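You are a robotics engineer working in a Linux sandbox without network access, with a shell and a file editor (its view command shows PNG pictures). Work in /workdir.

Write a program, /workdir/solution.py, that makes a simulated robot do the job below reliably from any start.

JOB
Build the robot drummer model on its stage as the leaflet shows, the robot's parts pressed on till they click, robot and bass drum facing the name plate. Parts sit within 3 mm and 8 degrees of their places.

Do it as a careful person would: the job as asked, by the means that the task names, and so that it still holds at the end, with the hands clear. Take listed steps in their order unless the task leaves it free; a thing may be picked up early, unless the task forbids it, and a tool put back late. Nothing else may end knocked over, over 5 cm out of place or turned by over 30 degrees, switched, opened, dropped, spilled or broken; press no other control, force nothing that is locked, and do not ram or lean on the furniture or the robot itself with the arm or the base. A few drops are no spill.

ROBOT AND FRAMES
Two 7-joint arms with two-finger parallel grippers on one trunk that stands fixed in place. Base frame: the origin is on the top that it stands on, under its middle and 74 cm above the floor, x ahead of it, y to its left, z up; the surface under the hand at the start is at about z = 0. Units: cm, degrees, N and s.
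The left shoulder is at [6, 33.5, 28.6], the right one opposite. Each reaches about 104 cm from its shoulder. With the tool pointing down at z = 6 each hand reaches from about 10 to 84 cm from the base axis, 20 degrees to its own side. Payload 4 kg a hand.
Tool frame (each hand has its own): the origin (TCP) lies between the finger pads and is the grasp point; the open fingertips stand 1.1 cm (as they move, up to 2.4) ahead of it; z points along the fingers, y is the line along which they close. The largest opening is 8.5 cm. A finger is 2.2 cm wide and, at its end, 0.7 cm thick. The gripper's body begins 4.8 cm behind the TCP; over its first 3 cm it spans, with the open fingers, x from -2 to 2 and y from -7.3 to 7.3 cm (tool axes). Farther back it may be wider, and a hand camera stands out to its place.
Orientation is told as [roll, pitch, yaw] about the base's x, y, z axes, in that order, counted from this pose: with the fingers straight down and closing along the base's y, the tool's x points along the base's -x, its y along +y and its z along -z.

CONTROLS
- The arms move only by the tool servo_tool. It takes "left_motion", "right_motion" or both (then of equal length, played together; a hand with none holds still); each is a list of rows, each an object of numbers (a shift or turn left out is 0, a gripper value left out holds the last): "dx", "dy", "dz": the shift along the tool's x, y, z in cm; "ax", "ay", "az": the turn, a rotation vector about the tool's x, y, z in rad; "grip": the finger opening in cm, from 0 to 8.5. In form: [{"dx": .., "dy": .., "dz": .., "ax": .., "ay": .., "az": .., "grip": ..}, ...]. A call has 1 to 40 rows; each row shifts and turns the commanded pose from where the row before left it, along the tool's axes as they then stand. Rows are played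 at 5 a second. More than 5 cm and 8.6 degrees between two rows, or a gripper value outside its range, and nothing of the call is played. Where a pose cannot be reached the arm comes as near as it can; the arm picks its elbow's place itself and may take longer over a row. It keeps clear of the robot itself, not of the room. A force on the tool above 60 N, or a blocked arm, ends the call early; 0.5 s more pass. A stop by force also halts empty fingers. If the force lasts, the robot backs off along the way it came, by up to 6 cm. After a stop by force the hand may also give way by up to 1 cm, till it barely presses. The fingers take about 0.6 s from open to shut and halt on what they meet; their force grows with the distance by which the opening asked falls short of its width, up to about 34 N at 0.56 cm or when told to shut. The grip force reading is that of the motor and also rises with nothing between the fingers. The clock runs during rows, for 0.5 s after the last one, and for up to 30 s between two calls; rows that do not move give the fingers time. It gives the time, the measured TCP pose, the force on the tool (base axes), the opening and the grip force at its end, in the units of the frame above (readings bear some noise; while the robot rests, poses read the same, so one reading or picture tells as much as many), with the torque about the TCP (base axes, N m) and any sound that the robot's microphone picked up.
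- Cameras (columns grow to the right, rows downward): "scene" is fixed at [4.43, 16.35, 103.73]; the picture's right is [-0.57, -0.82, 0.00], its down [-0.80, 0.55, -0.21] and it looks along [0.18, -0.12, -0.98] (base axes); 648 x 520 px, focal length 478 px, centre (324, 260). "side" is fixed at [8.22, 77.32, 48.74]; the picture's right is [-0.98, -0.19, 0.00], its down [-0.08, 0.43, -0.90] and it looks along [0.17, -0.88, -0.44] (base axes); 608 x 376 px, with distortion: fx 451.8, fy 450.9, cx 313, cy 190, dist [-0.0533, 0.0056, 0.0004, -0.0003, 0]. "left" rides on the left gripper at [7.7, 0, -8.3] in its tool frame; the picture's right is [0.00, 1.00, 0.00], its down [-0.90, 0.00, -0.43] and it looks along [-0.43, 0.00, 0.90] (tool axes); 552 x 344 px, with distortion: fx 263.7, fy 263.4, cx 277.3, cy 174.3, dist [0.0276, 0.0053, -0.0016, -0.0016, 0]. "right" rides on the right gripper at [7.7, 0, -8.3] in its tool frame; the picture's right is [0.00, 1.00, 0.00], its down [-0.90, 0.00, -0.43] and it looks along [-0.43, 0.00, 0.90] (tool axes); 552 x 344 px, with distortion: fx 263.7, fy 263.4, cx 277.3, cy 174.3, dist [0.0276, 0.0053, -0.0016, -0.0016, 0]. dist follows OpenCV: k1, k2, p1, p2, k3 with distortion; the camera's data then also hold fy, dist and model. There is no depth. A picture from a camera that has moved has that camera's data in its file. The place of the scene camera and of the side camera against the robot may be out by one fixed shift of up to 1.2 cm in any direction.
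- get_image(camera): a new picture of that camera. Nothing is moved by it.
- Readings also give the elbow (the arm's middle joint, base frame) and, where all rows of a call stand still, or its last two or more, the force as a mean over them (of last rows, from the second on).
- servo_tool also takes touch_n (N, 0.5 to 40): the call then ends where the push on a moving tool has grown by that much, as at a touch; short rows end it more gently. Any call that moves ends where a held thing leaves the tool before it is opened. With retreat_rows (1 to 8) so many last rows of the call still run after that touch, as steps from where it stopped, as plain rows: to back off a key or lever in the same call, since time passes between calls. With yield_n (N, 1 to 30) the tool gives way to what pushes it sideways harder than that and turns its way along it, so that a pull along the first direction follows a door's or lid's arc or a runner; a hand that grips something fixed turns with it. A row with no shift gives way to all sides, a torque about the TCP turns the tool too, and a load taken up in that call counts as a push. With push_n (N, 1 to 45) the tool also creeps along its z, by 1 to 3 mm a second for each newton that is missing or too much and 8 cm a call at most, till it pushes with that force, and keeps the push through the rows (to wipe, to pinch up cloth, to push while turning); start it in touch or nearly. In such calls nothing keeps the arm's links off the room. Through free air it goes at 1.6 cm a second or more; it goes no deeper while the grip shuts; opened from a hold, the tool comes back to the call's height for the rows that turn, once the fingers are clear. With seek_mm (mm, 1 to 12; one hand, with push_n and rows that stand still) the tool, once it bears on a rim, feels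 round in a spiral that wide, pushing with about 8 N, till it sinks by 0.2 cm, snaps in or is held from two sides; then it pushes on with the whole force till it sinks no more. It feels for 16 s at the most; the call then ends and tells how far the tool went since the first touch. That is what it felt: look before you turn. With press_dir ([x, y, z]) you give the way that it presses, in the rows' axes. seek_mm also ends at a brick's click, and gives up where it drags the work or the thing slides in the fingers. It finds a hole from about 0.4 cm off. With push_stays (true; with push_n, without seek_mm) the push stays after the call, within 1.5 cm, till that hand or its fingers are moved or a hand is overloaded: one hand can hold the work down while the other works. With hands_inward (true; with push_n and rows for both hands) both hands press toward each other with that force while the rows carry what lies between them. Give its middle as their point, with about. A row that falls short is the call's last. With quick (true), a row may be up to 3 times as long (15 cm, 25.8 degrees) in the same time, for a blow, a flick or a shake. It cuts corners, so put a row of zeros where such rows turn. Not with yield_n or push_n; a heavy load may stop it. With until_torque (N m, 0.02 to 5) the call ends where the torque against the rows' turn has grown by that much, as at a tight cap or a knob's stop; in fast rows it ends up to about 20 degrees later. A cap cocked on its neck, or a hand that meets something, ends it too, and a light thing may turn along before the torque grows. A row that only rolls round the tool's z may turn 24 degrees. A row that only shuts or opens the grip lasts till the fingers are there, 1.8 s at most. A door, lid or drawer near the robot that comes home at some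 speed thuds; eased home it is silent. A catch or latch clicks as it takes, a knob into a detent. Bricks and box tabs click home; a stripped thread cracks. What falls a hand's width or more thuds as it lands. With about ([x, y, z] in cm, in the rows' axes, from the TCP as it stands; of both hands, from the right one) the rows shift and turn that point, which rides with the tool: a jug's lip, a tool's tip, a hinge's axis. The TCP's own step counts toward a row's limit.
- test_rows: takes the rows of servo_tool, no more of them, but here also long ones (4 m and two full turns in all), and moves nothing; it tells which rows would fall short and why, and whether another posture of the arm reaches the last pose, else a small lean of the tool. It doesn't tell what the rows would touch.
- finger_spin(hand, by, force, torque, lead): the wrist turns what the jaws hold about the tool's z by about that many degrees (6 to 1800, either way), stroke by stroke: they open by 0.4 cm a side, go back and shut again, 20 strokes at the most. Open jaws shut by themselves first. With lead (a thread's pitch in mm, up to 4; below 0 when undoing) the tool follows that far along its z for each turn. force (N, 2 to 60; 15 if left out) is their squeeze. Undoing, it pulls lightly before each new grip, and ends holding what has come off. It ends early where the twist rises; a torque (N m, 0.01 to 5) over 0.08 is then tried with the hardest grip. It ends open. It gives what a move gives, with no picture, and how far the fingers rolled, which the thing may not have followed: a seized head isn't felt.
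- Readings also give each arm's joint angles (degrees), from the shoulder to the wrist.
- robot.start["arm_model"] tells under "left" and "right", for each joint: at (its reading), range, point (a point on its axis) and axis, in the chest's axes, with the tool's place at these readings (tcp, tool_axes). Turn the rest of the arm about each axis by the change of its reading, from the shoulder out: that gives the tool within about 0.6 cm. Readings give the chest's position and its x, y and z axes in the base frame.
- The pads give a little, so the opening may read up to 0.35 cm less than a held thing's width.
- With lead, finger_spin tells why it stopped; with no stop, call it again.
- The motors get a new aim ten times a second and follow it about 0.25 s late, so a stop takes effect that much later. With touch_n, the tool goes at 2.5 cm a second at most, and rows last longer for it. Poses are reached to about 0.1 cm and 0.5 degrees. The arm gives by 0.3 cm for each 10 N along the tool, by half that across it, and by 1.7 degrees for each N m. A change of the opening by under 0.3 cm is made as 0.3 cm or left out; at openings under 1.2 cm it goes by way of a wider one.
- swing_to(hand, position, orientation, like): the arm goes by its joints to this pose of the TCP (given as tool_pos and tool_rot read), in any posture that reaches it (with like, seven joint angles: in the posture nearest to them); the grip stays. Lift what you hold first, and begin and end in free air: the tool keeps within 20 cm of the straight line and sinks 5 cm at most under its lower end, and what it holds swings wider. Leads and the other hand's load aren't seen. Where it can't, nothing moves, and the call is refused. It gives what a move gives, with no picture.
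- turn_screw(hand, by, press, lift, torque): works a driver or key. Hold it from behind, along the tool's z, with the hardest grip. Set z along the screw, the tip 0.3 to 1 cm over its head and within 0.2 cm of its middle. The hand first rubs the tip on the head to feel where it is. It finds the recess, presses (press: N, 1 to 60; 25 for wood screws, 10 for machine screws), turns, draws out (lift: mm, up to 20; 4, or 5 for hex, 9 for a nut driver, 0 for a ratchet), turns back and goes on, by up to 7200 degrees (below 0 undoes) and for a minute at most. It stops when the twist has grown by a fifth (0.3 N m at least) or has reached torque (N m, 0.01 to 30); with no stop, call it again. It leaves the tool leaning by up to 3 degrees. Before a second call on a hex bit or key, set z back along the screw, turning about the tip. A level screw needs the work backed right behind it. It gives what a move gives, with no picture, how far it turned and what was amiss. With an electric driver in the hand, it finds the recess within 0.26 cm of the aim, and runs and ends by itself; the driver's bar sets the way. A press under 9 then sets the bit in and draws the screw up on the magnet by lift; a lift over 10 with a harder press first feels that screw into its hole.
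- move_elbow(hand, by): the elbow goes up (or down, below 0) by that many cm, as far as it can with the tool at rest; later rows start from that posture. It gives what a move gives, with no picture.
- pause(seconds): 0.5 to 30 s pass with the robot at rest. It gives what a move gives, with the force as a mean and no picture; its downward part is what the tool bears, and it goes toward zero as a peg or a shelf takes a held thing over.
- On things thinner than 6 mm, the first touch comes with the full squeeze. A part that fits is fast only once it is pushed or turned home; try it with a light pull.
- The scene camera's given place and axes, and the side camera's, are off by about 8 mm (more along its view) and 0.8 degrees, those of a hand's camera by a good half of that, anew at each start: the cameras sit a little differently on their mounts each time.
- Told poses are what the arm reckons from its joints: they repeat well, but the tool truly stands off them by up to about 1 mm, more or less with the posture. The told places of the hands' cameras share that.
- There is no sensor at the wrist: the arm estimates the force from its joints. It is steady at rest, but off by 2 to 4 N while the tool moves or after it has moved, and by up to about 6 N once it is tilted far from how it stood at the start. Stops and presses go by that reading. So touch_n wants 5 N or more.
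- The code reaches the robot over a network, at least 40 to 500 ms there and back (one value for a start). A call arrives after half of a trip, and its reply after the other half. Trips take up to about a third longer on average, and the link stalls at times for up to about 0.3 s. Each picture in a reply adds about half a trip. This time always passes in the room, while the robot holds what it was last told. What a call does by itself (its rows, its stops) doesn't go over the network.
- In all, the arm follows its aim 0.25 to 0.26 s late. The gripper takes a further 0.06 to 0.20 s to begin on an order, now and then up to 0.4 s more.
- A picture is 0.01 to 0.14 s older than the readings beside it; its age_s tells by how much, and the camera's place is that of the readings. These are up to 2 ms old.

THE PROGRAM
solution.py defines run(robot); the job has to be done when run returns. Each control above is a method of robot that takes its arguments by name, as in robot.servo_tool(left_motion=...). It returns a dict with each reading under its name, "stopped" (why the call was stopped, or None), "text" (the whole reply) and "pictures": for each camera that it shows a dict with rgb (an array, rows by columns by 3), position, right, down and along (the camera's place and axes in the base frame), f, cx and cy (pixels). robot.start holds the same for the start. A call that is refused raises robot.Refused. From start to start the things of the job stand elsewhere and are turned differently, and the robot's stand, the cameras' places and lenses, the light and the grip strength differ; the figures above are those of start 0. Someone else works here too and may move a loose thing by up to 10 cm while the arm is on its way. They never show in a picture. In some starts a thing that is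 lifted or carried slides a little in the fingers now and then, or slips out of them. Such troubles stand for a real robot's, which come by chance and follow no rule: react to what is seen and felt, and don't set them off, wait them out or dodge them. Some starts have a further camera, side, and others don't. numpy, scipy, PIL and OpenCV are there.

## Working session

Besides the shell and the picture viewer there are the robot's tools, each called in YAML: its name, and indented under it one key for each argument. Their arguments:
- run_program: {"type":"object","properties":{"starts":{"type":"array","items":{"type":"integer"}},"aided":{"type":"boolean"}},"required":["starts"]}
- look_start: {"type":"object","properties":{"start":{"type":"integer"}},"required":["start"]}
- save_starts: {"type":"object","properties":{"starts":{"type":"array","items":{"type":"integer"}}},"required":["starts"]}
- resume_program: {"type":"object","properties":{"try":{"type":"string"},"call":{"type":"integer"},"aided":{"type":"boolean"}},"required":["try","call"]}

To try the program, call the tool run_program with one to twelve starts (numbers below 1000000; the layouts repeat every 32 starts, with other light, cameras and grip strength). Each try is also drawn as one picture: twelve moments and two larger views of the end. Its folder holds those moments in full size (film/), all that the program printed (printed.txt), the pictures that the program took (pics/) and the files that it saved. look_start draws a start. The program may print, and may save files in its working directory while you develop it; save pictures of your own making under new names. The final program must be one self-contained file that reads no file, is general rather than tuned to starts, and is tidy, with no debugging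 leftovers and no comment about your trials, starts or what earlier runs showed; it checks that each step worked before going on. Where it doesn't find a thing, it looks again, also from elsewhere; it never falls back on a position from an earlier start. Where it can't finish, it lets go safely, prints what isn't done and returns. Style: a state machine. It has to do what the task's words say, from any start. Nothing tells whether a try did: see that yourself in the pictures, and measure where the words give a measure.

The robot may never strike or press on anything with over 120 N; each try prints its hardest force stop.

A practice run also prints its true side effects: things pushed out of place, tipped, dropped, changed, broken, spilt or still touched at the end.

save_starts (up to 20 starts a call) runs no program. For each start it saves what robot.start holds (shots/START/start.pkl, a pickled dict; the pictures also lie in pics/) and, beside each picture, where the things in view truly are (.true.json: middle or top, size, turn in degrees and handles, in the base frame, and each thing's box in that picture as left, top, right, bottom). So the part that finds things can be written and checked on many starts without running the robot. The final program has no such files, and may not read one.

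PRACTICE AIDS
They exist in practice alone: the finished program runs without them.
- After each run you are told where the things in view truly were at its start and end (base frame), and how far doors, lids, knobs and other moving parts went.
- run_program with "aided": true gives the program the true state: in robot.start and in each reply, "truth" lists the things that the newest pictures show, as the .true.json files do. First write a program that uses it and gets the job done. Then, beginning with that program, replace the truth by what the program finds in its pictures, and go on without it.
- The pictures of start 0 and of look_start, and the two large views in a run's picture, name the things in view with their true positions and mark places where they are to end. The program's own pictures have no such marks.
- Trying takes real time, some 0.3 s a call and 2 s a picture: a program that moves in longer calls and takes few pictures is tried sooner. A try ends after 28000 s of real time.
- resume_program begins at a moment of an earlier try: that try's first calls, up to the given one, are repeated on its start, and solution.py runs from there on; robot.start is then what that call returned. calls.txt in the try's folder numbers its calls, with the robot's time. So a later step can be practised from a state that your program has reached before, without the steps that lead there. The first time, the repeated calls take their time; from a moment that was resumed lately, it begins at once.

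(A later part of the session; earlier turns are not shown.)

run_program:
  starts: [2016,2017,2018,2019,2020,2021]

```text
start 2016: the program ran to its end; ended at 1181 s after 524 calls; force stops 0; side effects: none; picture: runs/037_start2016/film.png
truly, at the start (base frame, cm): model stage middle [37.3, -2.5, 2.2], turned -90.0 degrees; model bass drum middle [42.8, 17.5, 5.3], turned -90.0 degrees; small model tom middle [12.6, 13.4, 1.4], turned -132.0 degrees; large model tom middle [20.7, 31.2, 2.7], turned 92.0 degrees; model floor tom middle [43.3, 30.0, 3.5], turned -90.0 degrees; model snare drum middle [22.8, 4.4, 3.4], turned 53.0 degrees; model cymbal stand middle [33.8, 13.3, 6.3], turned -145.0 degrees; large model cymbal middle [14.0, 21.6, 0.8], turned -173.0 degrees; model cymbal stand middle [45.3, -19.5, 6.3], turned -90.0 degrees; small model cymbal middle [14.8, -8.3, 0.8], turned -177.0 degrees; seated robot legs middle [43.4, -35.5, 3.7], turned -90.0 degrees; robot torso middle [43.8, -27.0, 3.6], turned -90.0 degrees; robot arm middle [14.2, -23.6, 0.6], turned 169.0 degrees; robot arm middle [24.1, -32.3, 1.5], turned -119.0 degrees; robot head middle [27.4, -43.3, 1.6], turned -170.0 degrees; drummer leaflet middle [63.4, -4.2, 13.3], turned -91.0 degrees
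truly, at the end (base frame, cm): model stage middle [37.4, -2.5, 2.2], turned -90.0 degrees; model bass drum middle [32.2, -2.5, 6.9], turned -92.0 degrees; small model tom middle [32.2, -5.1, 11.7], turned -129.0 degrees; large model tom middle [32.3, 0.1, 12.1], turned 152.0 degrees; model floor tom middle [40.2, 4.1, 5.1], turned 110.0 degrees; model snare drum middle [40.2, -9.1, 5.0], turned 160.0 degrees; model cymbal stand middle [32.2, 7.3, 7.9], turned -85.0 degrees; large model cymbal middle [32.3, 7.3, 13.1], turned 167.0 degrees; model cymbal stand middle [32.2, -12.3, 7.9], turned -70.0 degrees; small model cymbal middle [32.2, -12.3, 13.1], turned 142.0 degrees; seated robot legs middle [41.7, -2.5, 5.3], turned -90.0 degrees; robot torso middle [43.2, -2.5, 9.8], turned -90.0 degrees; robot arm middle [40.6, 0.7, 11.0], turned -90.0 degrees; robot arm middle [40.6, -5.7, 11.0], turned -90.0 degrees; robot head middle [43.2, -2.5, 12.8], turned -89.0 degrees; teal band t-shirt middle [37.7, 56.9, 3.6], its own corners (two of the hem, then the upper outer ends) [[37.3, 64.8, 0.5], [38.1, 57.6, 0.5], [27.9, 52.0, 0.5], [45.4, 62.4, 0.5]], the middle of its top edge [35.4, 48.5, 0.9], 21% lying open
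truly, parts that move: cooler swing button slides from 0 (shut) to 1 (open) mm: -0 at the start, -0 to -0 on the way, -0 at the end; seventh cooler louvre turns from 0 (shut) to 35 (open) degrees: 0 at the start, 0 to 0 on the way, 0 at the end
The drummer is built.

start 2017: the program ran to its end; ended at 1288 s after 649 calls; force stops 0; side effects: none; picture: runs/037_start2017/film.png
truly, at the start (base frame, cm): model stage middle [37.3, -2.5, 2.2], turned -90.0 degrees; model bass drum middle [42.8, 17.5, 5.3], turned -90.0 degrees; small model tom middle [21.0, 13.8, 2.3], turned 153.0 degrees; large model tom middle [19.2, 30.4, 2.7], turned -17.0 degrees; model floor tom middle [43.3, 30.0, 3.5], turned -90.0 degrees; model snare drum middle [23.4, 20.6, 3.4], turned -70.0 degrees; model cymbal stand middle [33.3, 14.5, 6.3], turned -90.0 degrees; large model cymbal middle [10.5, 10.7, 0.8], turned -155.0 degrees; model cymbal stand middle [45.3, -19.5, 6.3], turned -90.0 degrees; small model cymbal middle [21.7, -4.0, 1.7], turned 19.0 degrees; seated robot legs middle [43.3, -35.5, 3.7], turned -90.0 degrees; robot torso middle [51.5, -31.3, 1.8], turned 95.0 degrees; robot arm middle [16.5, -21.9, 0.6], turned -103.0 degrees; robot arm middle [20.1, -30.5, 1.5], turned -108.0 degrees; robot head middle [31.8, -43.4, 1.6], turned -76.0 degrees; drummer leaflet middle [62.1, -4.4, 13.3], turned -87.0 degrees
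truly, at the end (base frame, cm): model stage middle [37.4, -2.5, 2.2], turned -90.0 degrees; model bass drum middle [32.2, -2.5, 6.9], turned -89.0 degrees; small model tom middle [32.2, -5.1, 11.7], turned -86.0 degrees; large model tom middle [32.1, 0.1, 12.1], turned 62.0 degrees; model floor tom middle [40.2, 4.0, 5.1], turned -9.0 degrees; model snare drum middle [40.2, -9.2, 5.0], turned -90.0 degrees; model cymbal stand middle [32.2, 7.2, 7.9], turned -30.0 degrees; large model cymbal middle [32.2, 7.2, 13.1], turned -75.0 degrees; model cymbal stand middle [32.2, -12.3, 7.9], turned -110.0 degrees; small model cymbal middle [32.2, -12.3, 13.1], turned 19.0 degrees; seated robot legs middle [41.8, -2.5, 5.3], turned -90.0 degrees; robot torso middle [43.2, -2.5, 9.8], turned -90.0 degrees; robot arm middle [40.6, 0.6, 11.0], turned -90.0 degrees; robot arm middle [40.6, -5.8, 11.0], turned -90.0 degrees; robot head middle [43.2, -2.5, 12.8], turned -90.0 degrees; teal band t-shirt middle [37.8, 56.9, 3.6], its own corners (two of the hem, then the upper outer ends) [[37.3, 64.8, 0.5], [38.1, 57.6, 0.5], [27.9, 52.0, 0.5], [45.4, 62.4, 0.5]], the middle of its top edge [35.4, 48.5, 0.9], 21% lying open
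truly, parts that move: seventh cooler louvre turns from 0 (shut) to 35 (open) degrees: 0 at the start, 0 to 0 on the way, 0 at the end; cooler speed button slides from 0 (shut) to 1 (open) mm: -0 at the start, -0 to -0 on the way, -0 at the end
SEAT, torso: it does not go onto its peg
The drummer is built.

start 2018: the program ran to its end; ended at 1166 s after 577 calls; force stops 0; side effects: none; picture: runs/037_start2018/film.png
truly, at the start (base frame, cm): model stage middle [38.0, -2.5, 2.2], turned -90.0 degrees; model bass drum middle [43.5, 17.5, 5.3], turned -90.0 degrees; small model tom middle [23.6, 5.9, 2.3], turned -124.0 degrees; large model tom middle [15.9, 32.7, 1.8], turned -133.0 degrees; model floor tom middle [43.9, 30.1, 3.5], turned -90.0 degrees; model snare drum middle [34.0, 23.5, 3.4], turned -90.0 degrees; model cymbal stand middle [34.0, 14.5, 6.3], turned -90.0 degrees; large model cymbal middle [16.0, 7.0, 0.8], turned 34.0 degrees; model cymbal stand middle [34.2, -18.2, 6.3], turned -21.0 degrees; small model cymbal middle [20.7, -9.9, 1.7], turned 178.0 degrees; seated robot legs middle [44.1, -35.4, 3.7], turned -90.0 degrees; robot torso middle [44.5, -26.9, 3.6], turned -90.0 degrees; robot arm middle [14.4, -23.8, 0.6], turned -137.0 degrees; robot arm middle [23.7, -26.8, 1.5], turned -162.0 degrees; robot head middle [31.6, -42.8, 1.8], turned -127.0 degrees; drummer leaflet middle [63.2, -2.5, 13.3], turned -90.0 degrees
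truly, at the end (base frame, cm): model stage middle [38.1, -2.4, 2.2], turned -90.0 degrees; model bass drum middle [32.9, -2.4, 6.9], turned -88.0 degrees; small model tom middle [33.0, -5.0, 11.7], turned 175.0 degrees; large model tom middle [32.8, 0.2, 12.1], turned -73.0 degrees; model floor tom middle [40.9, 4.2, 5.1], turned 51.0 degrees; model snare drum middle [40.9, -9.0, 5.0], turned -50.0 degrees; model cymbal stand middle [32.9, 7.4, 7.9], turned -9.0 degrees; large model cymbal middle [32.9, 7.4, 13.1], turned 88.0 degrees; model cymbal stand middle [32.9, -12.3, 7.9], turned 19.0 degrees; small model cymbal middle [32.9, -12.3, 13.1], turned 155.0 degrees; seated robot legs middle [42.4, -2.4, 5.3], turned -90.0 degrees; robot torso middle [43.9, -2.4, 9.8], turned -90.0 degrees; robot arm middle [41.3, 0.7, 11.0], turned -90.0 degrees; robot arm middle [41.3, -5.7, 11.0], turned -90.0 degrees; robot head middle [43.9, -2.4, 12.8], turned -90.0 degrees; teal band t-shirt middle [37.8, 56.9, 3.6], its own corners (two of the hem, then the upper outer ends) [[37.3, 64.8, 0.5], [38.1, 57.6, 0.5], [27.9, 52.0, 0.5], [45.4, 62.4, 0.5]], the middle of its top edge [35.4, 48.5, 0.9], 21% lying open
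truly, parts that move: seventh cooler louvre turns from 0 (shut) to 35 (open) degrees: 0 at the start, 0 to 0 on the way, 0 at the end
PICK, snare drum: it is not where it was
LINE_UP, large tom: it does not hold still over its peg
The drummer is built.

start 2019: the program ran to its end; ended at 1121 s after 536 calls; force stops 0; side effects: none; picture: runs/037_start2019/film.png
truly, at the start (base frame, cm): model stage middle [39.1, 2.9, 2.2], turned 96.0 degrees; model bass drum middle [42.8, 22.5, 5.3], turned -90.0 degrees; small model tom middle [21.9, 23.7, 2.3], turned -81.0 degrees; large model tom middle [21.4, 35.7, 2.7], turned 9.0 degrees; model floor tom middle [43.3, 35.0, 3.5], turned -90.0 degrees; model snare drum middle [33.3, 28.5, 3.4], turned -90.0 degrees; model cymbal stand middle [33.3, 19.5, 6.3], turned -90.0 degrees; large model cymbal middle [9.9, 21.2, 0.8], turned 16.0 degrees; model cymbal stand middle [45.3, -14.5, 6.3], turned -90.0 degrees; small model cymbal middle [19.1, 0.2, 1.7], turned -156.0 degrees; seated robot legs middle [43.3, -30.5, 3.7], turned -90.0 degrees; robot torso middle [43.8, -22.0, 3.6], turned -90.0 degrees; robot arm middle [30.1, -39.3, 1.5], turned -73.0 degrees; robot arm middle [28.2, -24.0, 2.4], turned -90.0 degrees; robot head middle [21.5, -18.9, 2.2], turned -170.0 degrees; drummer leaflet middle [62.3, 0.4, 13.3], turned -91.0 degrees
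truly, at the end (base frame, cm): model stage middle [38.9, 2.4, 2.2], turned 98.0 degrees; model bass drum middle [44.1, 3.1, 6.9], turned 99.0 degrees; small model tom middle [43.7, 5.6, 11.7], turned 39.0 degrees; large model tom middle [44.6, 0.5, 12.1], turned 66.0 degrees; model floor tom middle [37.1, -4.5, 5.1], turned 169.0 degrees; model snare drum middle [35.3, 8.5, 5.0], turned 11.0 degrees; model cymbal stand middle [42.8, 12.8, 7.9], turned -130.0 degrees; large model cymbal middle [45.4, -6.6, 13.1], turned -25.0 degrees; model cymbal stand middle [45.4, -6.6, 7.9], turned -30.0 degrees; small model cymbal middle [42.8, 12.8, 13.1], turned -95.0 degrees; seated robot legs middle [34.6, 1.8, 5.3], turned 98.0 degrees; robot torso middle [33.2, 1.6, 9.8], turned 98.0 degrees; robot arm middle [36.2, -1.2, 11.0], turned 98.0 degrees; robot arm middle [35.3, 5.2, 11.0], turned 98.0 degrees; robot head middle [33.2, 1.6, 12.8], turned 98.0 degrees; teal band t-shirt middle [37.8, 61.9, 3.6], its own corners (two of the hem, then the upper outer ends) [[37.3, 69.8, 0.5], [38.1, 62.6, 0.5], [27.9, 57.0, 0.5], [45.4, 67.4, 0.5]], the middle of its top edge [35.4, 53.5, 0.9], 21% lying open
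truly, parts that move: seventh cooler louvre turns from 0 (shut) to 35 (open) degrees: 0 at the start, 0 to 0 on the way, 0 at the end
PICK, snare drum: it is not where it was
The drummer is built.

start 2020: the program ran to its end; ended at 1267 s after 600 calls; force stops 0; side effects: none; picture: runs/037_start2020/film.png
truly, at the start (base frame, cm): model stage middle [37.3, 2.5, 2.2], turned -90.0 degrees; model bass drum middle [42.8, 22.5, 5.3], turned -90.0 degrees; small model tom middle [13.5, 20.2, 1.5], turned -14.0 degrees; large model tom middle [21.6, 47.1, 2.0], turned 1.0 degrees; model floor tom middle [43.3, 35.0, 3.5], turned -90.0 degrees; model snare drum middle [33.3, 28.5, 3.4], turned -90.0 degrees; model cymbal stand middle [33.3, 19.5, 6.3], turned -90.0 degrees; large model cymbal middle [10.1, 21.1, 0.8], turned 156.0 degrees; model cymbal stand middle [35.1, -12.9, 6.3], turned -5.0 degrees; small model cymbal middle [12.3, 5.0, 0.8], turned -132.0 degrees; seated robot legs middle [43.3, -30.5, 3.7], turned -90.0 degrees; robot torso middle [43.8, -22.0, 3.6], turned -90.0 degrees; robot arm middle [34.7, -36.5, 1.5], turned 1.0 degrees; robot arm middle [28.2, -24.0, 2.4], turned -90.0 degrees; robot head middle [14.5, -24.1, 1.3], turned 62.0 degrees; drummer leaflet middle [61.0, 4.7, 13.3], turned -90.0 degrees
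truly, at the end (base frame, cm): model stage middle [37.4, 2.4, 2.2], turned -90.0 degrees; model bass drum middle [32.2, 2.4, 6.9], turned -89.0 degrees; small model tom middle [32.3, -0.2, 11.7], turned -41.0 degrees; large model tom middle [32.1, 5.0, 12.1], turned 43.0 degrees; model floor tom middle [40.2, 9.0, 5.1], turned 9.0 degrees; model snare drum middle [40.2, -4.2, 5.0], turned 171.0 degrees; model cymbal stand middle [32.2, 12.3, 7.9], turned -30.0 degrees; large model cymbal middle [32.2, 12.3, 13.1], turned 116.0 degrees; model cymbal stand middle [32.1, -7.3, 7.9], turned 35.0 degrees; small model cymbal middle [32.2, -7.3, 13.1], turned -132.0 degrees; seated robot legs middle [41.7, 2.4, 5.3], turned -90.0 degrees; robot torso middle [43.2, 2.4, 9.8], turned -90.0 degrees; robot arm middle [40.5, -0.8, 11.0], turned -91.0 degrees; robot arm middle [40.6, 5.6, 11.0], turned -90.0 degrees; robot head middle [43.2, 2.4, 12.8], turned -91.0 degrees; teal band t-shirt middle [37.8, 61.9, 3.6], its own corners (two of the hem, then the upper outer ends) [[37.3, 69.8, 0.5], [38.1, 62.6, 0.5], [27.9, 57.0, 0.5], [45.4, 67.4, 0.5]], the middle of its top edge [35.4, 53.5, 0.9], 21% lying open
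truly, parts that move: cooler swing button slides from 0 (shut) to 1 (open) mm: -0 at the start, -0 to -0 on the way, -0 at the end
The drummer is built.

start 2021: the program ran to its end; ended at 1286 s after 550 calls; force stops 0; side effects: none; picture: runs/037_start2021/film.png
truly, at the start (base frame, cm): model stage middle [37.3, -7.5, 2.2], turned -90.0 degrees; model bass drum middle [42.8, 12.5, 5.3], turned -90.0 degrees; small model tom middle [19.2, 23.3, 2.3], turned 156.0 degrees; large model tom middle [20.6, 30.4, 2.7], turned 73.0 degrees; model floor tom middle [43.3, 25.0, 3.5], turned -90.0 degrees; model snare drum middle [8.4, 9.1, 2.5], turned 77.0 degrees; model cymbal stand middle [33.3, 9.5, 6.3], turned -90.0 degrees; large model cymbal middle [22.9, 1.0, 1.7], turned -90.0 degrees; model cymbal stand middle [54.1, -22.3, 4.7], turned -60.0 degrees; small model cymbal middle [8.5, -3.4, 0.8], turned 14.0 degrees; seated robot legs middle [43.3, -40.5, 3.7], turned -90.0 degrees; robot torso middle [43.8, -32.0, 3.6], turned -90.0 degrees; robot arm middle [18.3, -29.7, 1.5], turned -94.0 degrees; robot arm middle [28.2, -34.0, 2.4], turned -90.0 degrees; robot head middle [30.7, -48.2, 1.7], turned -145.0 degrees; drummer leaflet middle [63.6, -8.0, 13.3], turned -91.0 degrees
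truly, at the end (base frame, cm): model stage middle [37.4, -7.5, 2.2], turned -90.0 degrees; model bass drum middle [32.2, -7.5, 6.9], turned -90.0 degrees; small model tom middle [32.2, -10.1, 11.7], turned 156.0 degrees; large model tom middle [32.2, -4.9, 12.1], turned 112.0 degrees; model floor tom middle [40.2, -0.9, 5.1], turned 30.0 degrees; model snare drum middle [40.2, -14.1, 5.0], turned -7.0 degrees; model cymbal stand middle [32.2, 2.3, 7.9], turned -50.0 degrees; large model cymbal middle [32.2, 2.3, 13.1], turned -9.0 degrees; model cymbal stand middle [32.2, -17.3, 7.9], turned 109.0 degrees; small model cymbal middle [32.3, -17.3, 13.1], turned -5.0 degrees; seated robot legs middle [41.8, -7.5, 5.3], turned -90.0 degrees; robot torso middle [43.2, -7.5, 9.8], turned -90.0 degrees; robot arm middle [40.6, -4.3, 11.0], turned -90.0 degrees; robot arm middle [40.6, -10.7, 11.0], turned -90.0 degrees; robot head middle [43.2, -7.5, 12.8], turned -90.0 degrees; teal band t-shirt middle [37.8, 51.9, 3.6], its own corners (two of the hem, then the upper outer ends) [[37.3, 59.8, 0.5], [38.1, 52.6, 0.5], [27.9, 47.0, 0.5], [45.4, 57.4, 0.5]], the middle of its top edge [35.4, 43.5, 0.9], 21% lying open
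truly, parts that move: seventh cooler louvre turns from 0 (shut) to 35 (open) degrees: 0 at the start, 0 to 0 on the way, 0 at the end; cooler swing button slides from 0 (shut) to 1 (open) mm: -0 at the start, -0 to -0 on the way, -0 at the end
PICK, snare drum: it is not where it was
The drummer is built.
```

View /workdir/runs/037_start2019/film.png

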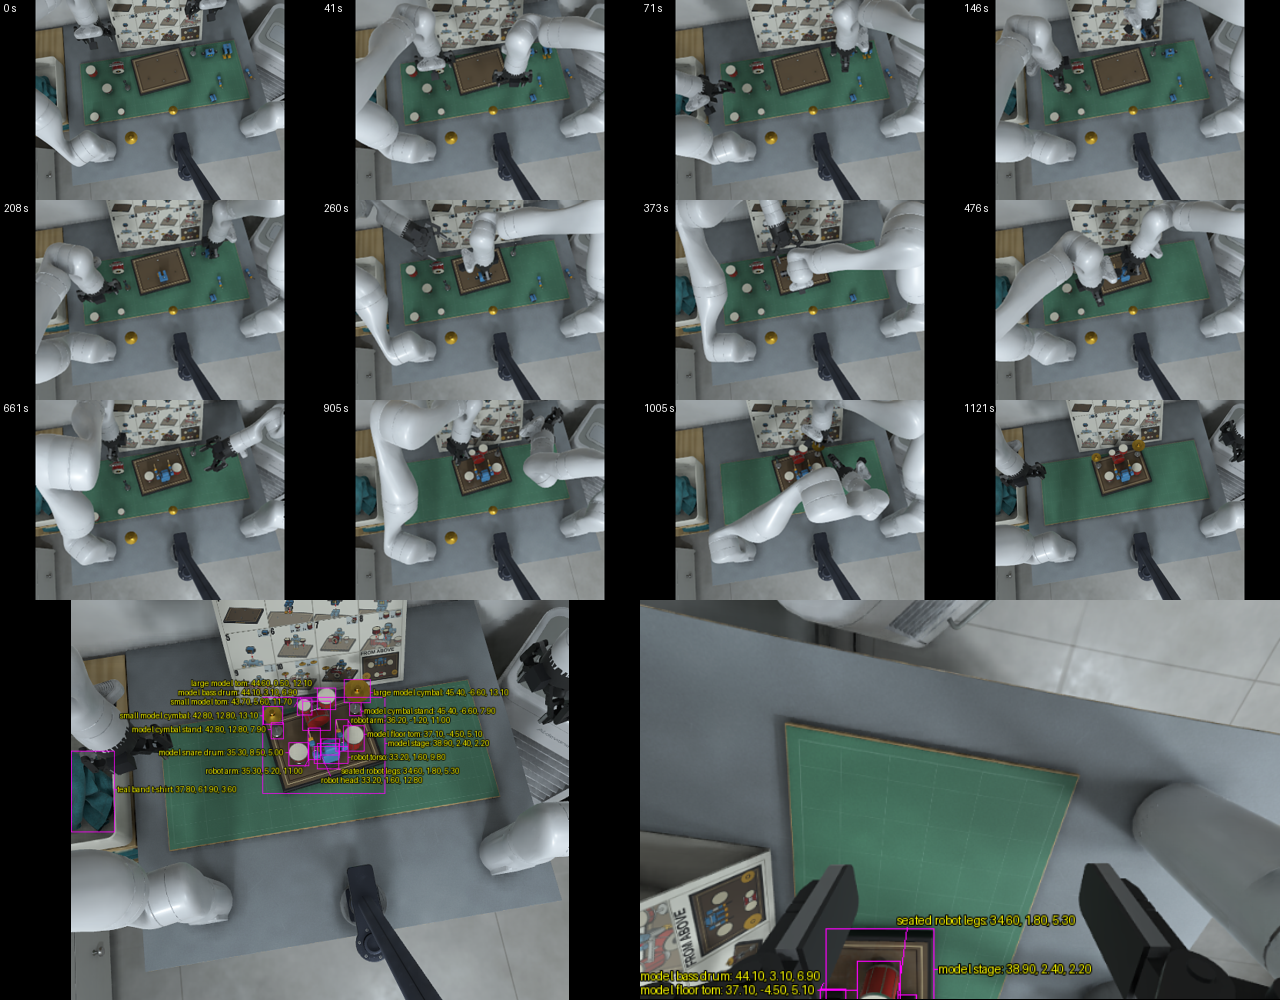

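```bash
cd /workdir && cp solution.py tmp/solution_037.py && ls runs/037_start2019
```

```text
calls.txt
film
film.png
pics
printed.txt
solution.py
```

run_program:
  starts: [2022,2023,2024,2025,2026,2027]

```text
start 2022: the program ran to its end; ended at 1398 s after 581 calls; force stops 0; side effects: none; picture: runs/038_start2022/film.png
truly, at the start (base frame, cm): model stage middle [39.5, -3.7, 2.2], turned 90.0 degrees; model bass drum middle [42.8, 17.5, 5.3], turned -90.0 degrees; small model tom middle [6.0, 19.7, 1.4], turned 12.0 degrees; large model tom middle [21.3, 33.2, 2.7], turned 34.0 degrees; model floor tom middle [43.3, 30.0, 3.5], turned -90.0 degrees; model snare drum middle [7.0, 7.4, 2.5], turned 176.0 degrees; model cymbal stand middle [49.2, 12.4, 6.3], turned -36.0 degrees; large model cymbal middle [20.6, 24.7, 1.7], turned 5.0 degrees; model cymbal stand middle [45.3, -19.5, 6.3], turned -90.0 degrees; small model cymbal middle [10.7, -9.6, 0.8], turned -30.0 degrees; seated robot legs middle [43.4, -35.5, 3.7], turned -90.0 degrees; robot torso middle [43.8, -27.0, 3.6], turned -90.0 degrees; robot arm middle [21.9, -22.5, 1.5], turned -50.0 degrees; robot arm middle [27.2, -43.4, 1.1], turned -92.0 degrees; robot head middle [11.5, -25.7, 1.3], turned 124.0 degrees; drummer leaflet middle [63.6, -3.1, 13.3], turned -90.0 degrees
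truly, at the end (base frame, cm): model stage middle [39.5, -3.7, 2.2], turned 90.0 degrees; model bass drum middle [44.7, -3.7, 6.9], turned 89.0 degrees; small model tom middle [44.8, -1.1, 11.7], turned -87.0 degrees; large model tom middle [44.7, -6.3, 12.1], turned 93.0 degrees; model floor tom middle [36.7, -10.3, 5.1], turned -170.0 degrees; model snare drum middle [36.7, 2.9, 5.0], turned -143.0 degrees; model cymbal stand middle [44.8, 6.1, 7.9], turned -56.0 degrees; large model cymbal middle [44.7, -13.5, 13.1], turned 5.0 degrees; model cymbal stand middle [44.7, -13.5, 7.9], turned -170.0 degrees; small model cymbal middle [44.8, 6.0, 13.1], turned -10.0 degrees; seated robot legs middle [35.2, -3.7, 5.3], turned 90.0 degrees; robot torso middle [33.7, -3.7, 9.8], turned 90.0 degrees; robot arm middle [36.3, -0.5, 11.0], turned 90.0 degrees; robot arm middle [36.3, -6.9, 11.0], turned 90.0 degrees; robot head middle [33.7, -3.7, 12.8], turned 90.0 degrees; teal band t-shirt middle [37.7, 56.9, 3.6], its own corners (two of the hem, then the upper outer ends) [[37.3, 64.8, 0.5], [38.1, 57.6, 0.5], [27.9, 52.0, 0.5], [45.4, 62.4, 0.5]], the middle of its top edge [35.4, 48.5, 0.9], 21% lying open
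truly, parts that move: cooler swing button slides from 0 (shut) to 1 (open) mm: -0 at the start, -0 to -0 on the way, -0 at the end
PICK, legs: it is not where it was
The drummer is built.

start 2023: the program ran to its end; ended at 1218 s after 578 calls; force stops 0; side effects: none; picture: runs/038_start2023/film.png
truly, at the start (base frame, cm): model stage middle [37.3, -2.5, 2.2], turned -90.0 degrees; model bass drum middle [42.8, 17.5, 5.3], turned -90.0 degrees; small model tom middle [23.3, 16.2, 2.3], turned -18.0 degrees; large model tom middle [19.7, 32.4, 2.7], turned -95.0 degrees; model floor tom middle [43.3, 30.0, 3.5], turned -90.0 degrees; model snare drum middle [16.5, 22.7, 1.9], turned 46.0 degrees; model cymbal stand middle [49.7, 2.9, 6.3], turned 5.0 degrees; large model cymbal middle [19.6, 5.2, 1.7], turned -48.0 degrees; model cymbal stand middle [45.3, -19.5, 6.3], turned -90.0 degrees; small model cymbal middle [23.9, -3.8, 1.7], turned -111.0 degrees; seated robot legs middle [43.3, -35.5, 3.7], turned -90.0 degrees; robot torso middle [51.4, -30.1, 1.8], turned 87.0 degrees; robot arm middle [28.2, -21.5, 2.4], turned -90.0 degrees; robot arm middle [16.2, -24.8, 1.0], turned -180.0 degrees; robot head middle [28.3, -36.5, 2.2], turned -90.0 degrees; drummer leaflet middle [63.2, -2.5, 13.3], turned -90.0 degrees
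truly, at the end (base frame, cm): model stage middle [37.4, -2.5, 2.2], turned -90.0 degrees; model bass drum middle [32.2, -2.5, 6.9], turned -90.0 degrees; small model tom middle [32.2, -5.1, 11.7], turned 104.0 degrees; large model tom middle [32.2, 0.1, 12.1], turned -56.0 degrees; model floor tom middle [40.2, 4.1, 5.1], turned -10.0 degrees; model snare drum middle [40.2, -9.1, 5.0], turned 24.0 degrees; model cymbal stand middle [32.2, 7.3, 7.9], turned 24.0 degrees; large model cymbal middle [32.2, 7.3, 13.1], turned -8.0 degrees; model cymbal stand middle [32.2, -12.3, 7.9], turned -90.0 degrees; small model cymbal middle [32.2, -12.3, 13.1], turned -171.0 degrees; seated robot legs middle [41.7, -2.5, 5.3], turned -90.0 degrees; robot torso middle [43.2, -2.5, 9.8], turned -90.0 degrees; robot arm middle [40.6, 0.7, 11.0], turned -90.0 degrees; robot arm middle [40.6, -5.7, 11.0], turned -90.0 degrees; robot head middle [43.2, -2.5, 12.8], turned -90.0 degrees; teal band t-shirt middle [37.8, 56.9, 3.6], its own corners (two of the hem, then the upper outer ends) [[37.3, 64.8, 0.5], [38.1, 57.6, 0.5], [27.9, 52.0, 0.5], [45.4, 62.4, 0.5]], the middle of its top edge [35.4, 48.5, 0.9], 21% lying open
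The drummer is built.

start 2024: the program ran to its end; ended at 1053 s after 530 calls; force stops 0; side effects: none; picture: runs/038_start2024/film.png
truly, at the start (base frame, cm): model stage middle [37.3, -7.5, 2.2], turned -90.0 degrees; model bass drum middle [42.8, 12.5, 5.3], turned -90.0 degrees; small model tom middle [12.9, -0.8, 1.4], turned 48.0 degrees; large model tom middle [19.8, 32.5, 1.8], turned 113.0 degrees; model floor tom middle [43.3, 25.0, 3.5], turned -90.0 degrees; model snare drum middle [13.7, 20.5, 2.5], turned -115.0 degrees; model cymbal stand middle [33.3, 9.5, 6.3], turned -90.0 degrees; large model cymbal middle [18.6, 9.8, 1.7], turned 108.0 degrees; model cymbal stand middle [44.1, -23.4, 6.3], turned 112.0 degrees; small model cymbal middle [21.1, -4.3, 1.7], turned -164.0 degrees; seated robot legs middle [43.3, -40.5, 3.7], turned -90.0 degrees; robot torso middle [43.8, -32.0, 3.6], turned -90.0 degrees; robot arm middle [28.2, -26.5, 2.4], turned -90.0 degrees; robot arm middle [28.2, -34.0, 2.4], turned -90.0 degrees; robot head middle [19.0, -32.8, 2.2], turned -68.0 degrees; drummer leaflet middle [63.3, -6.1, 13.3], turned -91.0 degrees
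truly, at the end (base frame, cm): model stage middle [37.4, -7.5, 2.2], turned -90.0 degrees; model bass drum middle [32.2, -7.5, 6.9], turned -90.0 degrees; small model tom middle [32.2, -10.1, 11.7], turned -31.0 degrees; large model tom middle [32.2, -4.9, 12.1], turned 173.0 degrees; model floor tom middle [40.2, -0.9, 5.1], turned 30.0 degrees; model snare drum middle [40.2, -14.1, 5.0], turned 125.0 degrees; model cymbal stand middle [32.2, 2.3, 7.9], turned -50.0 degrees; large model cymbal middle [32.2, 2.3, 13.1], turned -129.0 degrees; model cymbal stand middle [32.2, -17.3, 7.9], turned 132.0 degrees; small model cymbal middle [32.2, -17.3, 13.1], turned 176.0 degrees; seated robot legs middle [41.7, -7.5, 5.3], turned -90.0 degrees; robot torso middle [43.2, -7.5, 9.8], turned -90.0 degrees; robot arm middle [40.6, -4.3, 11.0], turned -90.0 degrees; robot arm middle [40.6, -10.7, 11.0], turned -90.0 degrees; robot head middle [43.2, -7.5, 12.8], turned -90.0 degrees; teal band t-shirt middle [37.8, 51.9, 3.6], its own corners (two of the hem, then the upper outer ends) [[37.3, 59.8, 0.5], [38.1, 52.6, 0.5], [27.9, 47.0, 0.5], [45.4, 57.4, 0.5]], the middle of its top edge [35.4, 43.5, 0.9], 21% lying open
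PICK, head: the left arm fell short of its path
The drummer is built.

start 2025: the program ran to its end; ended at 1373 s after 641 calls; force stops 0; side effects: none; picture: runs/038_start2025/film.png
truly, at the start (base frame, cm): model stage middle [33.9, -1.5, 2.2], turned -91.0 degrees; model bass drum middle [39.7, 18.4, 5.3], turned -91.0 degrees; small model tom middle [4.7, 11.9, 1.4], turned 165.0 degrees; large model tom middle [17.5, 35.4, 2.7], turned 21.0 degrees; model floor tom middle [40.4, 30.9, 3.5], turned -91.0 degrees; model snare drum middle [17.4, 24.4, 3.4], turned -15.0 degrees; model cymbal stand middle [30.1, 15.6, 6.3], turned -91.0 degrees; large model cymbal middle [18.6, 14.5, 1.7], turned -132.0 degrees; model cymbal stand middle [36.1, -17.6, 6.3], turned -105.0 degrees; small model cymbal middle [17.7, -2.2, 1.7], turned -58.0 degrees; seated robot legs middle [39.5, -34.6, 3.7], turned -91.0 degrees; robot torso middle [40.1, -26.1, 3.6], turned -91.0 degrees; robot arm middle [24.7, -42.0, 0.6], turned 3.0 degrees; robot arm middle [18.8, -26.2, 1.5], turned 162.0 degrees; robot head middle [20.2, -36.5, 2.2], turned 56.0 degrees; drummer leaflet middle [58.2, -2.5, 13.3], turned -90.0 degrees
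truly, at the end (base frame, cm): model stage middle [33.9, -1.5, 2.2], turned -91.0 degrees; model bass drum middle [28.8, -1.4, 6.9], turned -91.0 degrees; small model tom middle [28.7, -3.9, 11.7], turned 100.0 degrees; large model tom middle [28.8, 1.2, 12.1], turned 41.0 degrees; model floor tom middle [36.8, 5.1, 5.1], turned 89.0 degrees; model snare drum middle [36.7, -8.1, 5.0], turned -70.0 degrees; model cymbal stand middle [28.9, 8.4, 7.9], turned -131.0 degrees; large model cymbal middle [28.9, 8.4, 13.1], turned -93.0 degrees; model cymbal stand middle [28.6, -11.2, 7.9], turned -125.0 degrees; small model cymbal middle [28.7, -11.2, 13.1], turned -97.0 degrees; seated robot legs middle [38.3, -1.5, 5.3], turned -91.0 degrees; robot torso middle [39.7, -1.6, 9.8], turned -92.0 degrees; robot arm middle [37.1, -4.7, 11.0], turned -92.0 degrees; robot arm middle [37.2, 1.7, 11.0], turned -91.0 degrees; robot head middle [39.7, -1.6, 12.8], turned -92.0 degrees; teal band t-shirt middle [32.8, 56.9, 3.6], its own corners (two of the hem, then the upper outer ends) [[32.3, 64.8, 0.5], [33.1, 57.6, 0.5], [22.9, 52.0, 0.5], [40.4, 62.4, 0.5]], the middle of its top edge [30.4, 48.5, 0.9], 21% lying open
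truly, parts that move: cooler swing button slides from 0 (shut) to 1 (open) mm: -0 at the start, -0 to -0 on the way, -0 at the end; cooler cool button slides from 0 (shut) to 1 (open) mm: -0 at the start, -0 to -0 on the way, -0 at the end; seventh cooler louvre turns from 0 (shut) to 35 (open) degrees: 0 at the start, 0 to 0 on the way, 0 at the end
The drummer is built.

start 2026: the program ran to its end; ended at 1133 s after 580 calls; force stops 0; side effects: none; picture: runs/038_start2026/film.png
truly, at the start (base frame, cm): model stage middle [37.3, -2.5, 2.2], turned -90.0 degrees; model bass drum middle [42.8, 17.5, 5.3], turned -90.0 degrees; small model tom middle [11.7, 26.1, 1.4], turned -139.0 degrees; large model tom middle [21.5, 33.2, 2.7], turned -36.0 degrees; model floor tom middle [43.3, 30.0, 3.5], turned -90.0 degrees; model snare drum middle [33.3, 23.5, 3.4], turned -90.0 degrees; model cymbal stand middle [33.3, 14.5, 6.3], turned -90.0 degrees; large model cymbal middle [14.8, 4.1, 0.8], turned -136.0 degrees; model cymbal stand middle [45.3, -19.5, 6.3], turned -90.0 degrees; small model cymbal middle [15.6, -12.6, 0.8], turned 26.0 degrees; seated robot legs middle [43.3, -35.5, 3.7], turned -90.0 degrees; robot torso middle [43.8, -27.0, 3.6], turned -90.0 degrees; robot arm middle [18.8, -23.9, 1.5], turned 170.0 degrees; robot arm middle [28.2, -29.0, 2.4], turned -90.0 degrees; robot head middle [27.5, -43.1, 1.3], turned -170.0 degrees; drummer leaflet middle [62.3, -1.1, 13.3], turned -89.0 degrees
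truly, at the end (base frame, cm): model stage middle [37.4, -2.5, 2.2], turned -90.0 degrees; model bass drum middle [32.2, -2.5, 6.9], turned -90.0 degrees; small model tom middle [32.1, -5.1, 11.7], turned -150.0 degrees; large model tom middle [32.1, 0.1, 12.1], turned -13.0 degrees; model floor tom middle [40.2, 4.1, 5.1], turned -9.0 degrees; model snare drum middle [40.1, -9.1, 5.0], turned 170.0 degrees; model cymbal stand middle [32.2, 7.3, 7.9], turned -110.0 degrees; large model cymbal middle [32.2, 7.2, 13.1], turned -100.0 degrees; model cymbal stand middle [32.1, -12.3, 7.9], turned -110.0 degrees; small model cymbal middle [32.1, -12.3, 13.1], turned 26.0 degrees; seated robot legs middle [41.7, -2.5, 5.3], turned -90.0 degrees; robot torso middle [43.2, -2.5, 9.8], turned -90.0 degrees; robot arm middle [40.5, 0.7, 11.0], turned -90.0 degrees; robot arm middle [40.6, -5.7, 11.0], turned -90.0 degrees; robot head middle [43.2, -2.5, 12.8], turned -89.0 degrees; teal band t-shirt middle [37.8, 56.9, 3.6], its own corners (two of the hem, then the upper outer ends) [[37.3, 64.8, 0.5], [38.1, 57.6, 0.5], [27.9, 52.0, 0.5], [45.4, 62.4, 0.5]], the middle of its top edge [35.4, 48.5, 0.9], 21% lying open
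truly, parts that move: cooler swing button slides from 0 (shut) to 1 (open) mm: -0 at the start, -0 to -0 on the way, -0 at the end
PASS_ON, right arm: the right arm was stopped: stopped in row 21 (right hand): the held thing left the tool; the commanded pose is now the measured one
The drummer is built.

start 2027: the program ran to its end; ended at 1696 s after 785 calls; force stops 0; side effects: none; picture: runs/038_start2027/film.png
truly, at the start (base frame, cm): model stage middle [32.3, -2.5, 2.2], turned -90.0 degrees; model bass drum middle [37.8, 17.5, 5.3], turned -90.0 degrees; small model tom middle [17.5, 23.8, 2.3], turned 144.0 degrees; large model tom middle [17.1, 34.3, 2.7], turned 58.0 degrees; model floor tom middle [38.3, 30.0, 3.5], turned -90.0 degrees; model snare drum middle [17.9, 4.8, 3.4], turned 159.0 degrees; model cymbal stand middle [28.3, 14.5, 6.3], turned -90.0 degrees; large model cymbal middle [0.2, 10.6, 0.8], turned -44.0 degrees; model cymbal stand middle [49.0, -16.5, 4.8], turned 30.0 degrees; small model cymbal middle [15.9, -6.3, 1.7], turned 20.0 degrees; seated robot legs middle [38.3, -35.5, 3.7], turned -90.0 degrees; robot torso middle [38.8, -27.0, 3.6], turned -90.0 degrees; robot arm middle [13.4, -25.2, 1.5], turned -118.0 degrees; robot arm middle [19.9, -42.0, 1.0], turned -91.0 degrees; robot head middle [23.3, -36.5, 2.2], turned -90.0 degrees; drummer leaflet middle [58.2, -2.5, 13.3], turned -90.0 degrees
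truly, at the end (base frame, cm): model stage middle [32.4, -2.5, 2.2], turned -90.0 degrees; model bass drum middle [27.2, -2.5, 6.9], turned -91.0 degrees; small model tom middle [27.1, -5.0, 11.7], turned 156.0 degrees; large model tom middle [27.2, 0.2, 12.1], turned 77.0 degrees; model floor tom middle [35.1, 4.1, 5.1], turned 150.0 degrees; model snare drum middle [35.2, -9.1, 5.0], turned 59.0 degrees; model cymbal stand middle [27.2, 7.3, 7.9], turned -110.0 degrees; large model cymbal middle [27.2, 7.3, 13.1], turned -124.0 degrees; model cymbal stand middle [27.2, -12.3, 7.9], turned -85.0 degrees; small model cymbal middle [27.2, -12.2, 13.1], turned 0.0 degrees; seated robot legs middle [36.7, -2.5, 5.3], turned -90.0 degrees; robot torso middle [38.2, -2.5, 9.8], turned -90.0 degrees; robot arm middle [35.6, 0.7, 11.0], turned -90.0 degrees; robot arm middle [35.6, -5.7, 11.0], turned -90.0 degrees; robot head middle [38.2, -2.5, 12.8], turned -90.0 degrees; teal band t-shirt middle [32.8, 56.9, 3.6], its own corners (two of the hem, then the upper outer ends) [[32.3, 64.8, 0.5], [33.1, 57.6, 0.5], [22.9, 52.0, 0.5], [40.4, 62.4, 0.5]], the middle of its top edge [30.4, 48.5, 0.9], 21% lying open
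truly, parts that move: cooler swing button slides from 0 (shut) to 1 (open) mm: -0 at the start, -0 to -0 on the way, -0 at the end
PICK, left arm: it is not where it was
CARRY, small cymbal's stand: the right arm was stopped: stopped in row 19 (right hand): the held thing left the tool; the commanded pose is now the measured one
CARRY, small cymbal's stand: the right arm was stopped: stopped in row 13 (right hand): the held thing left the tool; the commanded pose is now the measured one
The drummer is built.
```

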